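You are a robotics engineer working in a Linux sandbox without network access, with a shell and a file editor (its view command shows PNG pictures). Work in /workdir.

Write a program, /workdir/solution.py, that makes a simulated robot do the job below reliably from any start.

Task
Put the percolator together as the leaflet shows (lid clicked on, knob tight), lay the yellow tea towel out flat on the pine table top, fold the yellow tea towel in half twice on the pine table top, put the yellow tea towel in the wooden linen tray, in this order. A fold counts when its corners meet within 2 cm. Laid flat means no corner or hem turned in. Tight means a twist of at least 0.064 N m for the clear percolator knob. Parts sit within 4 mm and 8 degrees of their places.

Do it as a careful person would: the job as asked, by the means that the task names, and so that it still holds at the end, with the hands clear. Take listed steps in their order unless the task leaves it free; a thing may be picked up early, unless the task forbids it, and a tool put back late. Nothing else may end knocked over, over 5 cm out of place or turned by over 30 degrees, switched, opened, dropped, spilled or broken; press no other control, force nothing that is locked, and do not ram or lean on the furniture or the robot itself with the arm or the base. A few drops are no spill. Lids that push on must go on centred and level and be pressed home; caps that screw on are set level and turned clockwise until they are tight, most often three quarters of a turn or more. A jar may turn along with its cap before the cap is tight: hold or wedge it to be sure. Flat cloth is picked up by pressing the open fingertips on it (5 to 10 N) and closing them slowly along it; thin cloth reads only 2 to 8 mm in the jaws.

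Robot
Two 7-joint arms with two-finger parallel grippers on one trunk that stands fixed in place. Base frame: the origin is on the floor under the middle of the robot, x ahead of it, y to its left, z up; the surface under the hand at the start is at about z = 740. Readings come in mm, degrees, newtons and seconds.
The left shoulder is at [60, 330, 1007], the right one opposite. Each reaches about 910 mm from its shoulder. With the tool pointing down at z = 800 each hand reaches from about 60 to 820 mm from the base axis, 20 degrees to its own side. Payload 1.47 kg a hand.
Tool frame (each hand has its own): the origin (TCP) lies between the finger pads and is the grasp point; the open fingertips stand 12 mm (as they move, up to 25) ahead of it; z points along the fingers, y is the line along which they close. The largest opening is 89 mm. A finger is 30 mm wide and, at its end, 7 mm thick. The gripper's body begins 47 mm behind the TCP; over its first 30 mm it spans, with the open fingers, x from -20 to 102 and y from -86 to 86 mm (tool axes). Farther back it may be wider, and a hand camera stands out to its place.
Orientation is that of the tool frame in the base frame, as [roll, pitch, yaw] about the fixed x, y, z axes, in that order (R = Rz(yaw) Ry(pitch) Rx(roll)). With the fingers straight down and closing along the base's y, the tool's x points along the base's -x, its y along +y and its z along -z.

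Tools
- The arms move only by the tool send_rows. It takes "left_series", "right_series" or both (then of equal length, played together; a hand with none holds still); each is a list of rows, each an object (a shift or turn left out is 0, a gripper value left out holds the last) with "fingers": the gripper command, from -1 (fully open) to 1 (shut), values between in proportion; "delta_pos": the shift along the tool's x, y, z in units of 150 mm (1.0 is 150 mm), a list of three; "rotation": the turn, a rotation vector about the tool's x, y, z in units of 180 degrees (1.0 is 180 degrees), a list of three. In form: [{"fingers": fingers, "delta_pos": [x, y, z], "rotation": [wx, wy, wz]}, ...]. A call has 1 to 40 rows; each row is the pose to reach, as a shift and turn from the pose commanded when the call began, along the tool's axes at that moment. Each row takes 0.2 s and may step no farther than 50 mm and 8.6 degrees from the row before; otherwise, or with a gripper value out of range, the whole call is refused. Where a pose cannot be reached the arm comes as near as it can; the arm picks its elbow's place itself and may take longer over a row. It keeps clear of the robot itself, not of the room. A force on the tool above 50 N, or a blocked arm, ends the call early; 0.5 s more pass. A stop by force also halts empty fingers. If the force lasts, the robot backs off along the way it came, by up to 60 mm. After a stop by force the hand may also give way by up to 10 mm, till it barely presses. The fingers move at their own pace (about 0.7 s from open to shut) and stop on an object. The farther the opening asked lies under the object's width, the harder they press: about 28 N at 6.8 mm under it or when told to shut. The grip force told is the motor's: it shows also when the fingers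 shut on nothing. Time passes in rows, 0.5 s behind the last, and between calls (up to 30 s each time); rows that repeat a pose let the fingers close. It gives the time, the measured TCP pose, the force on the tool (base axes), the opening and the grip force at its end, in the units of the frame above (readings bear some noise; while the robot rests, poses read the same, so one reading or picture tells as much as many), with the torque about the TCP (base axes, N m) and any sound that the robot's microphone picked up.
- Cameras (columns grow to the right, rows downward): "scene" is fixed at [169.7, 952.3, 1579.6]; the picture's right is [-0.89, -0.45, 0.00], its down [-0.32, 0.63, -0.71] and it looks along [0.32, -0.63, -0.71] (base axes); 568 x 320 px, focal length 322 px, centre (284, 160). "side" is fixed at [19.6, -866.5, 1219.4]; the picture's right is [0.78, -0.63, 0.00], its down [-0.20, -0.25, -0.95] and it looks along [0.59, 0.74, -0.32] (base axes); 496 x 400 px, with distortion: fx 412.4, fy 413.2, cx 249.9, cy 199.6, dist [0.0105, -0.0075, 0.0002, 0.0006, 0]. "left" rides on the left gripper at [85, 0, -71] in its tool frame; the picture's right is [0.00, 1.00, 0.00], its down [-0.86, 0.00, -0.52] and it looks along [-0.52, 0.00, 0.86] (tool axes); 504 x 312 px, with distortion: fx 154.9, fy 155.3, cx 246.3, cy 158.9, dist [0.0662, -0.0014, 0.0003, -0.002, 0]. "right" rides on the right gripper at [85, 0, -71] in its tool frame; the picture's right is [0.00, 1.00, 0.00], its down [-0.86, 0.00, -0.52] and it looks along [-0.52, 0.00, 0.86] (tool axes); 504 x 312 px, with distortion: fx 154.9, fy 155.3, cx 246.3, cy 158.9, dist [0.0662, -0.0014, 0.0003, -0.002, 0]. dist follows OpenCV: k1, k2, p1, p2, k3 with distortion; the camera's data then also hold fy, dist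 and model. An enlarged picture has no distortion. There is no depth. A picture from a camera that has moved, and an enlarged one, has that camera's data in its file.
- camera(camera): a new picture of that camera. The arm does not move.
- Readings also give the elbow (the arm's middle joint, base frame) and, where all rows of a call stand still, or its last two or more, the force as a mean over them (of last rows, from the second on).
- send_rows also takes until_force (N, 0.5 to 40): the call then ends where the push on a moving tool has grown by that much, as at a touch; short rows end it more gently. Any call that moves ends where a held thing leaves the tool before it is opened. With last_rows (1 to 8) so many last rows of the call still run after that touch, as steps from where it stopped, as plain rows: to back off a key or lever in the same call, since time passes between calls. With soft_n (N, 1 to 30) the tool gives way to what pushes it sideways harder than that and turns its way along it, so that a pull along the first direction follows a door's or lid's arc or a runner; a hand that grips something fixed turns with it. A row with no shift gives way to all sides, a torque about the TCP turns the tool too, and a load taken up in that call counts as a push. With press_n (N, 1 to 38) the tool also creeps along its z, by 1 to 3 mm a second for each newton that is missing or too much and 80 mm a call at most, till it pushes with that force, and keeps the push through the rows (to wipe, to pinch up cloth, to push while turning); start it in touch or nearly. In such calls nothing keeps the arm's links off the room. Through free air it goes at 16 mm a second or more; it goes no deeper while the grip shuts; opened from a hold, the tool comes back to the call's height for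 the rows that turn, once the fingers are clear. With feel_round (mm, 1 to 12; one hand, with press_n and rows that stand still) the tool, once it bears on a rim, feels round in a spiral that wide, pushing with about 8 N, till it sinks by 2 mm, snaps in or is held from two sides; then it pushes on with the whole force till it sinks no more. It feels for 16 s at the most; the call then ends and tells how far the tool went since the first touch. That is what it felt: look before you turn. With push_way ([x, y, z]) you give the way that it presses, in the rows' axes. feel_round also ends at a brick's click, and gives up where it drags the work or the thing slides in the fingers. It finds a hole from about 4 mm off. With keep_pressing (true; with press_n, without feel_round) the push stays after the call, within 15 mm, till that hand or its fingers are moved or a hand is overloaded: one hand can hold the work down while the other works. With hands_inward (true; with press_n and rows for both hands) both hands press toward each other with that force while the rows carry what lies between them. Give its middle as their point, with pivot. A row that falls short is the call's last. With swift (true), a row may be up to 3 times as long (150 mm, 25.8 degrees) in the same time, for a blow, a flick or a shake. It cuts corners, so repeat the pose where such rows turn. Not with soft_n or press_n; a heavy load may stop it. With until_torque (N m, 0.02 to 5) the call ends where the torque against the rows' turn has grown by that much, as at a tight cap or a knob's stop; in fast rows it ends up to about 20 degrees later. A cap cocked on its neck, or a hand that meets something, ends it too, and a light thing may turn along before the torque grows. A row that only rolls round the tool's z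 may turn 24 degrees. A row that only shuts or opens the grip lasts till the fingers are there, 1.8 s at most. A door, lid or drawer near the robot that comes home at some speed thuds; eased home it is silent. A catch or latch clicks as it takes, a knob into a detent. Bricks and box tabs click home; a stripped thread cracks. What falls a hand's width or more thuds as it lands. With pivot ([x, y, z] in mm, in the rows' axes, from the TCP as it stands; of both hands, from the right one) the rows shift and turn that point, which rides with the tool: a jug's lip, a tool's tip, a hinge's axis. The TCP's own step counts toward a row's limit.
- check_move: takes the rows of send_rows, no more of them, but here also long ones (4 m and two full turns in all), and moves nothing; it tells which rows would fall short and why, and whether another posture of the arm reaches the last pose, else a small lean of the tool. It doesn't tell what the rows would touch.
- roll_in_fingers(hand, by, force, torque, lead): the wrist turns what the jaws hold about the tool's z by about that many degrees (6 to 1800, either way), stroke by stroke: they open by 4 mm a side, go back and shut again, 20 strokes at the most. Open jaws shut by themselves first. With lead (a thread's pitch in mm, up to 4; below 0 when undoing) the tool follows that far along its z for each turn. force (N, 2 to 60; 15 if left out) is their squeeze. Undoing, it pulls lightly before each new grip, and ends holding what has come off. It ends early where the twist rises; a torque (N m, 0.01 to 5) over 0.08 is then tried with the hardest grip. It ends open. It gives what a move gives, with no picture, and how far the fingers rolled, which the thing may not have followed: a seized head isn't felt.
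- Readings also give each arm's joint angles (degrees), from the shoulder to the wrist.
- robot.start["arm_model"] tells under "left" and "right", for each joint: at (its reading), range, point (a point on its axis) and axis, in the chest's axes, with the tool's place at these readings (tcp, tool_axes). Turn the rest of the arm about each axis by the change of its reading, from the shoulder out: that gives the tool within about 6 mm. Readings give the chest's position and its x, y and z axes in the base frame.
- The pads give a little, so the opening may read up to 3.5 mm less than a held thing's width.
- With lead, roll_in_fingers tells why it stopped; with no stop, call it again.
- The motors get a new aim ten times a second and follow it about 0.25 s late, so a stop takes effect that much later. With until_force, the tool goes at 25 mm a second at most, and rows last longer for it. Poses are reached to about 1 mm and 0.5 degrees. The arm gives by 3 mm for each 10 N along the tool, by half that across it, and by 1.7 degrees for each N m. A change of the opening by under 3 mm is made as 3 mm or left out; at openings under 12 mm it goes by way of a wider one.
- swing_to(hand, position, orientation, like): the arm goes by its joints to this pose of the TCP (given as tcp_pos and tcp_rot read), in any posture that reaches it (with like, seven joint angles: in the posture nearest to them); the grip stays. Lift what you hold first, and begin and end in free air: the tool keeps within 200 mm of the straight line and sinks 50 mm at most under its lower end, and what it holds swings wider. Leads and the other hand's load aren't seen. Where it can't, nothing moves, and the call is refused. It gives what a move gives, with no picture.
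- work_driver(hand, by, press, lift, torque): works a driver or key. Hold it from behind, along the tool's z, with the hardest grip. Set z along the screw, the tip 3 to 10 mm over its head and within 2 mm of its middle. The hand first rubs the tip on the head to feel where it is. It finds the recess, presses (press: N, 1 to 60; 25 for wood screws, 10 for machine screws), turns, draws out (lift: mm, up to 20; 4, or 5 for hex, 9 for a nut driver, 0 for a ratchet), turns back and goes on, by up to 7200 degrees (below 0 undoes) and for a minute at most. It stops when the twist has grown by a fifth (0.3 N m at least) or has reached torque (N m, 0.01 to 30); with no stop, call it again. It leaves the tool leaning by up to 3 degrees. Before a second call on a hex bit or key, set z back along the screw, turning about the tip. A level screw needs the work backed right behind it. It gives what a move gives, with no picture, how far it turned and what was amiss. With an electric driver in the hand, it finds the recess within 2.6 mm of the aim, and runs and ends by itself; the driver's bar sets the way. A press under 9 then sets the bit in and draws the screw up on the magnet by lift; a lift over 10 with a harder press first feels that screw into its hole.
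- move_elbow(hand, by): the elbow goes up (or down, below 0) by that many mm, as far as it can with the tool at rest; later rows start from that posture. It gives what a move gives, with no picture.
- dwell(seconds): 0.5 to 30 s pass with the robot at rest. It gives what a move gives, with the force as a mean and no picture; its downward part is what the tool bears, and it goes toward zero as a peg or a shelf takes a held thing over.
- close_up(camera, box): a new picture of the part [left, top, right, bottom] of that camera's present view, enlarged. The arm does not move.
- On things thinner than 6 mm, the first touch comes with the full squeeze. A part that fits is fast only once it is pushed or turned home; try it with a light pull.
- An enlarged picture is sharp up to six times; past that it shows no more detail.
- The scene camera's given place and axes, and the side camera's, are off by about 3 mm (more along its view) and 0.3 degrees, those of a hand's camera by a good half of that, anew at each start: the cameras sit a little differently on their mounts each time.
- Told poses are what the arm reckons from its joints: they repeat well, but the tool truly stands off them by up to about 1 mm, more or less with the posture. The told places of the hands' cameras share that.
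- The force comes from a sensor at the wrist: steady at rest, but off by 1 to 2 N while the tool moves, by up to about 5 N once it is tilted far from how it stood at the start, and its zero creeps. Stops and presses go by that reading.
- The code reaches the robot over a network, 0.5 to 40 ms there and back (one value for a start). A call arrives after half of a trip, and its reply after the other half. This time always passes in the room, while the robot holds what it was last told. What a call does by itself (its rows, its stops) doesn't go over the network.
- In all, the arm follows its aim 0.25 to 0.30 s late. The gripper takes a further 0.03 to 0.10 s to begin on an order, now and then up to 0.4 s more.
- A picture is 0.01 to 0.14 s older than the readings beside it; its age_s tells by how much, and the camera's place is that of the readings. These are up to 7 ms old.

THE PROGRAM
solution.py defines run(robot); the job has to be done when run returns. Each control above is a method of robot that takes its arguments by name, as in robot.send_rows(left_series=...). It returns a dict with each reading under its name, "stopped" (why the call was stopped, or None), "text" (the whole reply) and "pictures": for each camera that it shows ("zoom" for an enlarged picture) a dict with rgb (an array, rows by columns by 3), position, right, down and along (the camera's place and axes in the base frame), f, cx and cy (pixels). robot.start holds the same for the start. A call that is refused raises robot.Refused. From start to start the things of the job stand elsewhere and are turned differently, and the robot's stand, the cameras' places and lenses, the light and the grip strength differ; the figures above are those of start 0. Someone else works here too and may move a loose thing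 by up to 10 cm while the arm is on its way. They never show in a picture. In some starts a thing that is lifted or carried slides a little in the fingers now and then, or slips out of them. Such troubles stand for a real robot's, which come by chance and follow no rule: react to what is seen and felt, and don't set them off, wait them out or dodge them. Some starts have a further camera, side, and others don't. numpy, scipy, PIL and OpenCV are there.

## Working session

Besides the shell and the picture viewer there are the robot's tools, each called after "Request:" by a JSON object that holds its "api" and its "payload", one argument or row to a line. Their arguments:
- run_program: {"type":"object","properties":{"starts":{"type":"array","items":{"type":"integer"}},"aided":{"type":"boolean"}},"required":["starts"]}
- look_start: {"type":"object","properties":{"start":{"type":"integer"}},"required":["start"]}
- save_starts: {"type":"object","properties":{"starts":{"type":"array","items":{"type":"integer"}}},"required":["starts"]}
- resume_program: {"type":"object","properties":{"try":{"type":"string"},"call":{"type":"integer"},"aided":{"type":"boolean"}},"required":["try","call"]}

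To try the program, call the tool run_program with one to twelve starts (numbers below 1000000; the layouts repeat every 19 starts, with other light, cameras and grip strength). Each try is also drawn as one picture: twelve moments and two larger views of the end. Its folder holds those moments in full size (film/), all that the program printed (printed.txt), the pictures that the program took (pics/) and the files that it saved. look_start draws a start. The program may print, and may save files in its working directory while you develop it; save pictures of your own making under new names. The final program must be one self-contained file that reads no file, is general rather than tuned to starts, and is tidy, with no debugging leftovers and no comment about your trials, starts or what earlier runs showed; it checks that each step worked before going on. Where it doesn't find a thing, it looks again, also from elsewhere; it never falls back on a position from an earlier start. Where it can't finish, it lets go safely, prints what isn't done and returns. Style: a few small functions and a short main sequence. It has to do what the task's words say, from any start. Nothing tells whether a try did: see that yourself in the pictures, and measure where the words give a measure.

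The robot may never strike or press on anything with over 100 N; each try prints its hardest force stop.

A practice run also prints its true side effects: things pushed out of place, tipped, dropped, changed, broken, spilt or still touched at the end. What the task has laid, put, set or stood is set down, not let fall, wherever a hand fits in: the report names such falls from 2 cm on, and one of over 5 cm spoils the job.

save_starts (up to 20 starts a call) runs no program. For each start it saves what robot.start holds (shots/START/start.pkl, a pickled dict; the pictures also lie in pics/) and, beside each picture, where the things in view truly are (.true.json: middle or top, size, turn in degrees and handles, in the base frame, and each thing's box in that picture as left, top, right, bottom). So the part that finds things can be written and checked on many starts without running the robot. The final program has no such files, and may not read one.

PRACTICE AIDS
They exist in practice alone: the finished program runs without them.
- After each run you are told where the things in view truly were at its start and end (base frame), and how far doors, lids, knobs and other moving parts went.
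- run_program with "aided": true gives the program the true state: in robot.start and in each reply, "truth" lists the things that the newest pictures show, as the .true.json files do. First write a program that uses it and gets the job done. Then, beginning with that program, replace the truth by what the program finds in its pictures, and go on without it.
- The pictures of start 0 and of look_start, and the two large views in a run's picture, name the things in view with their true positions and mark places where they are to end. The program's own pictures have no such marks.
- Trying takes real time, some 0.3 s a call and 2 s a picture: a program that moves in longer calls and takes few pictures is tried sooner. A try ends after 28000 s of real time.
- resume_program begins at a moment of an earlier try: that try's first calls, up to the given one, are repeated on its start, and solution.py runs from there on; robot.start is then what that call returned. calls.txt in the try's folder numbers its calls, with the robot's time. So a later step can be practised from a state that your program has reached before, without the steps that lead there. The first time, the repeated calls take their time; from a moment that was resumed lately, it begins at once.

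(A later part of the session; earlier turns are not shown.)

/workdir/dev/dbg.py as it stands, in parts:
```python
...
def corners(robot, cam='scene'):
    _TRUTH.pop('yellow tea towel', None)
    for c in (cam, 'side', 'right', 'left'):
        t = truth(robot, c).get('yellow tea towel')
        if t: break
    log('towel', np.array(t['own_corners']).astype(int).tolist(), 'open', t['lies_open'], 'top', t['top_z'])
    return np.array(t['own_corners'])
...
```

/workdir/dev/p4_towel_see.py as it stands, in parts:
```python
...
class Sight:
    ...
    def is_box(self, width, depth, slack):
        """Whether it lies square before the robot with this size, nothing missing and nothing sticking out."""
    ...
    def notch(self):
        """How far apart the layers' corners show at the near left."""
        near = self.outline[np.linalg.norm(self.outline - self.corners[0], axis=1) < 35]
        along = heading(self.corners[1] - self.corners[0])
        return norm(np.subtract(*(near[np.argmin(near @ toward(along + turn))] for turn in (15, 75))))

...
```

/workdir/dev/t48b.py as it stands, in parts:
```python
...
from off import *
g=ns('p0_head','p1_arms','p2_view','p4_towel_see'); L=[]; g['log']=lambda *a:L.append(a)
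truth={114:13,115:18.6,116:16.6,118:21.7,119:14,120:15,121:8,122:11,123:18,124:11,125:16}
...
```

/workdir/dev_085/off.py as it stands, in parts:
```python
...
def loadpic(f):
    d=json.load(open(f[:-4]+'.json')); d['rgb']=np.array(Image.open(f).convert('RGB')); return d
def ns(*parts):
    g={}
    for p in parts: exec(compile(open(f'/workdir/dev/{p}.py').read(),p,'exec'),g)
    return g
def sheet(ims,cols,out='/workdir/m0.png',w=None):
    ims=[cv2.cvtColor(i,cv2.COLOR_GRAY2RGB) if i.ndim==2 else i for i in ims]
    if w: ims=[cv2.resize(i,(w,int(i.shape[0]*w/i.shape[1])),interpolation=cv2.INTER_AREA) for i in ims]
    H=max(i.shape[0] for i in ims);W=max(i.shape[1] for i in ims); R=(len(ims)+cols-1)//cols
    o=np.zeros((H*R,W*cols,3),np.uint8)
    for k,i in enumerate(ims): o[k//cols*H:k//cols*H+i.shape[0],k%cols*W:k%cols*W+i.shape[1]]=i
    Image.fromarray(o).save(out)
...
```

View /workdir/m0.png

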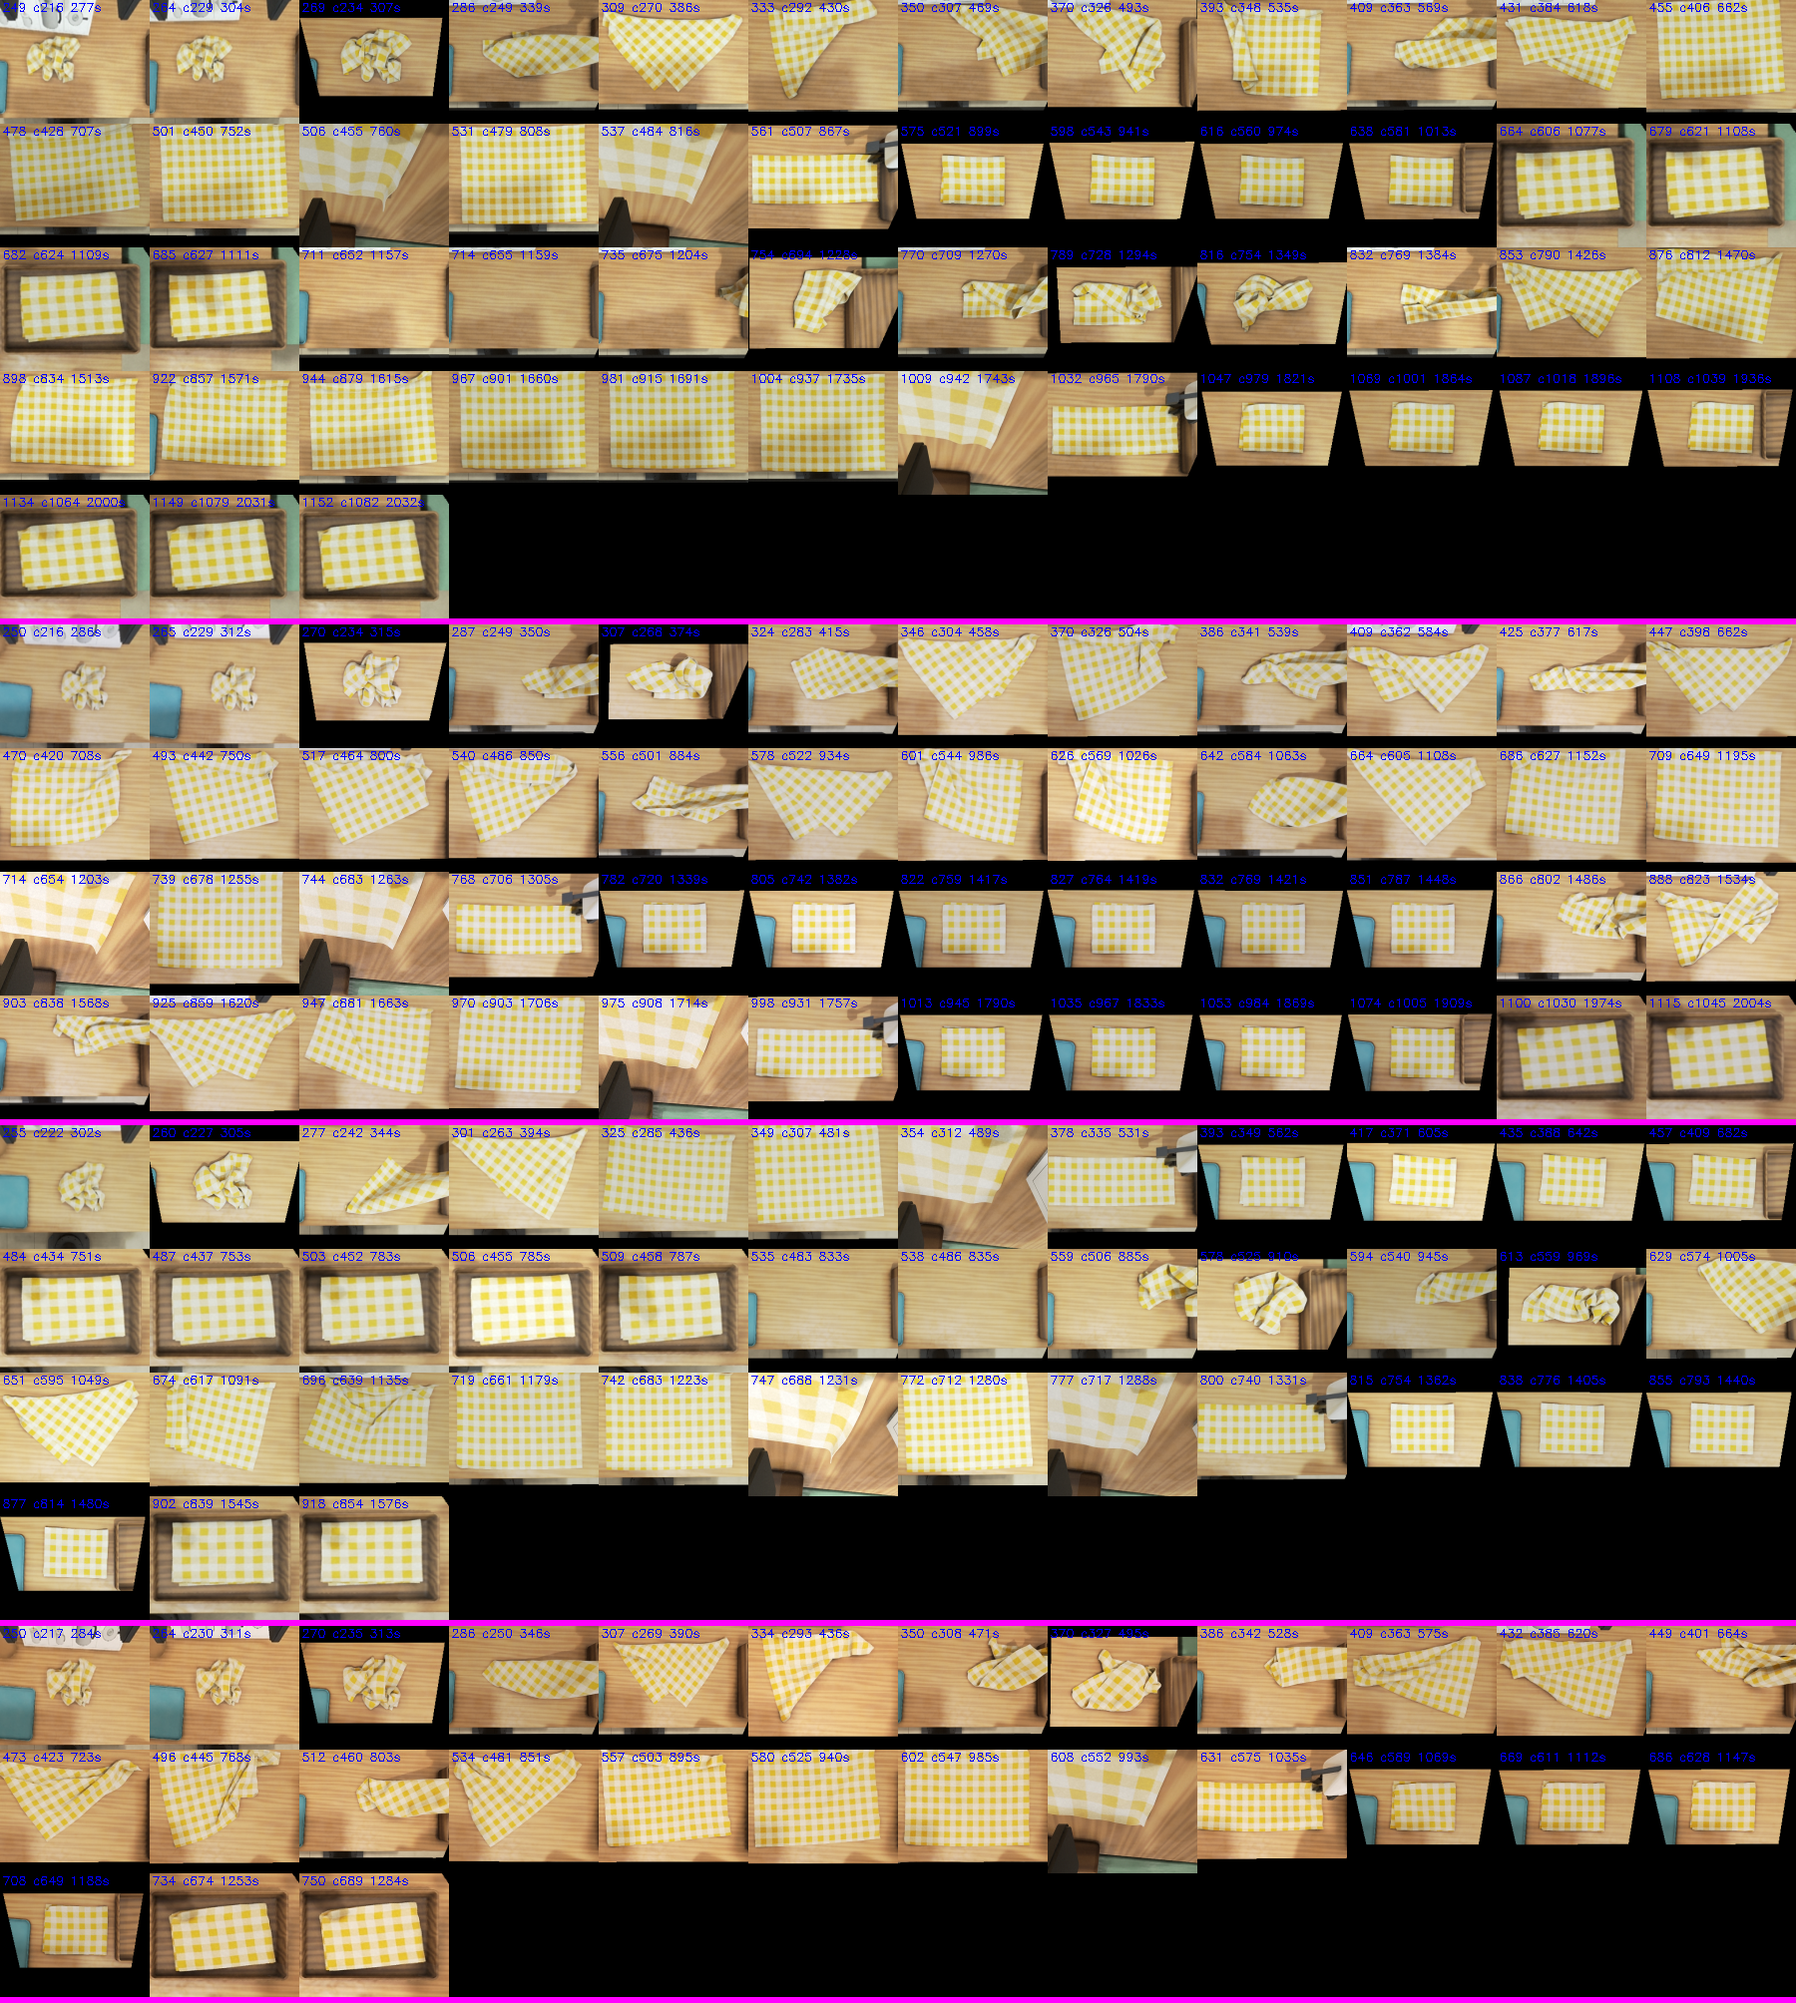

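```bash
cd /workdir; cat > dev/t51.py <<'E'
import sys,os; sys.path.insert(0,'/workdir/dev')
from off import *
g=ns('p0_head','p1_arms','p2_view','p4_towel_see'); L=[]; g['log']=lambda *a:L.append(a)
ims=[]
for s,n,z in [(124,805,742),(124,822,742),(124,827,742),(124,832,742),(123,966,742),(123,1017,742),(123,1283,742),(114,594,752),(115,679,752),(115,682,752),(118,503,752),(118,506,752)]:
    V=g['View'](loadpic(f'/workdir/runs/093_start{s}/pics/{n:03d}_zoom.png'),np.zeros(3))
    r=np.r_[(V.size/2-V.centre)/V.focal,1]@V.axes; c=V.eye[:2]+r[:2]*(z-V.eye[2])/r[2]
    P=g['Plan']([V],np.floor(c-200),np.floor(c+200),z); S=g['Sight'](P,P.seen); m=np.floor(S.corners.mean(0))
    P=g['Plan']([V],m-[125,150],m+[125,150],z); S=g['Sight'](P,P.seen); L.clear(); S.is_box(217.5,172,12)
    print(s,n,[np.round(x,0).tolist() if not isinstance(x,str) else x for x in L[0][4:]],S.missing.round(),round(S.notch()))
    im=cv2.resize(P.rgb,None,fx=1.5,fy=1.5); px=lambda p:tuple(int(v) for v in (1.5*(p-P.low+.5))[::-1])
    cv2.polylines(im,[np.array([px(p) for p in S.outline])],True,(0,0,255),1); cv2.polylines(im,[np.array([px(p) for p in S.corners])],True,(255,0,255),1)
    im=np.ascontiguousarray(im[::-1,::-1]); cv2.putText(im,f'{s} {n}',(2,20),0,0.7,(255,0,255),2); ims.append(im)
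sheet(ims,4)
E
python3 dev/t51.py
```

```text
124 805 [[2.0, -10.0, -0.0, 13.0], 'askew', 4, 'stray', 5.0, 'missing', 6.0] [5. 1. 1. 6.] 8
124 822 [[1.0, -10.0, 0.0, 13.0], 'askew', 4, 'stray', 8.0, 'missing', 7.0] [3. 0. 0. 7.] 7
124 827 [[1.0, -10.0, 1.0, 15.0], 'askew', 4, 'stray', 8.0, 'missing', 7.0] [5. 1. 0. 7.] 10
124 832 [[0.0, -9.0, 1.0, 14.0], 'askew', 4, 'stray', 8.0, 'missing', 8.0] [5. 0. 0. 8.] 11
123 966 [[8.0, -6.0, -1.0, 9.0], 'askew', 5, 'stray', 5.0, 'missing', 8.0] [8. 2. 1. 1.] 15
123 1017 [[6.0, -5.0, -5.0, 7.0], 'askew', 7, 'stray', 5.0, 'missing', 6.0] [6. 1. 4. 1.] 15
123 1283 [[4.0, -7.0, 3.0, 18.0], 'askew', 3, 'stray', 7.0, 'missing', 9.0] [4. 0. 2. 9.] 8
114 594 [[12.0, -10.0, 1.0, 12.0], 'askew', 5, 'stray', 12.0, 'missing', 18.0] [18.  2.  1.  6.] 30
115 679 [[12.0, -10.0, -0.0, 4.0], 'askew', 7, 'stray', 9.0, 'missing', 14.0] [14.  3.  3.  4.] 25
115 682 [[12.0, -10.0, -1.0, 4.0], 'askew', 7, 'stray', 8.0, 'missing', 13.0] [13.  3.  3.  4.] 25
118 503 [[12.0, -8.0, 6.0, 14.0], 'askew', 7, 'stray', 12.0, 'missing', 17.0] [17.  2.  4.  3.] 29
118 506 [[13.0, -6.0, 6.0, 13.0], 'askew', 7, 'stray', 10.0, 'missing', 15.0] [15.  1.  4.  5.] 29
```

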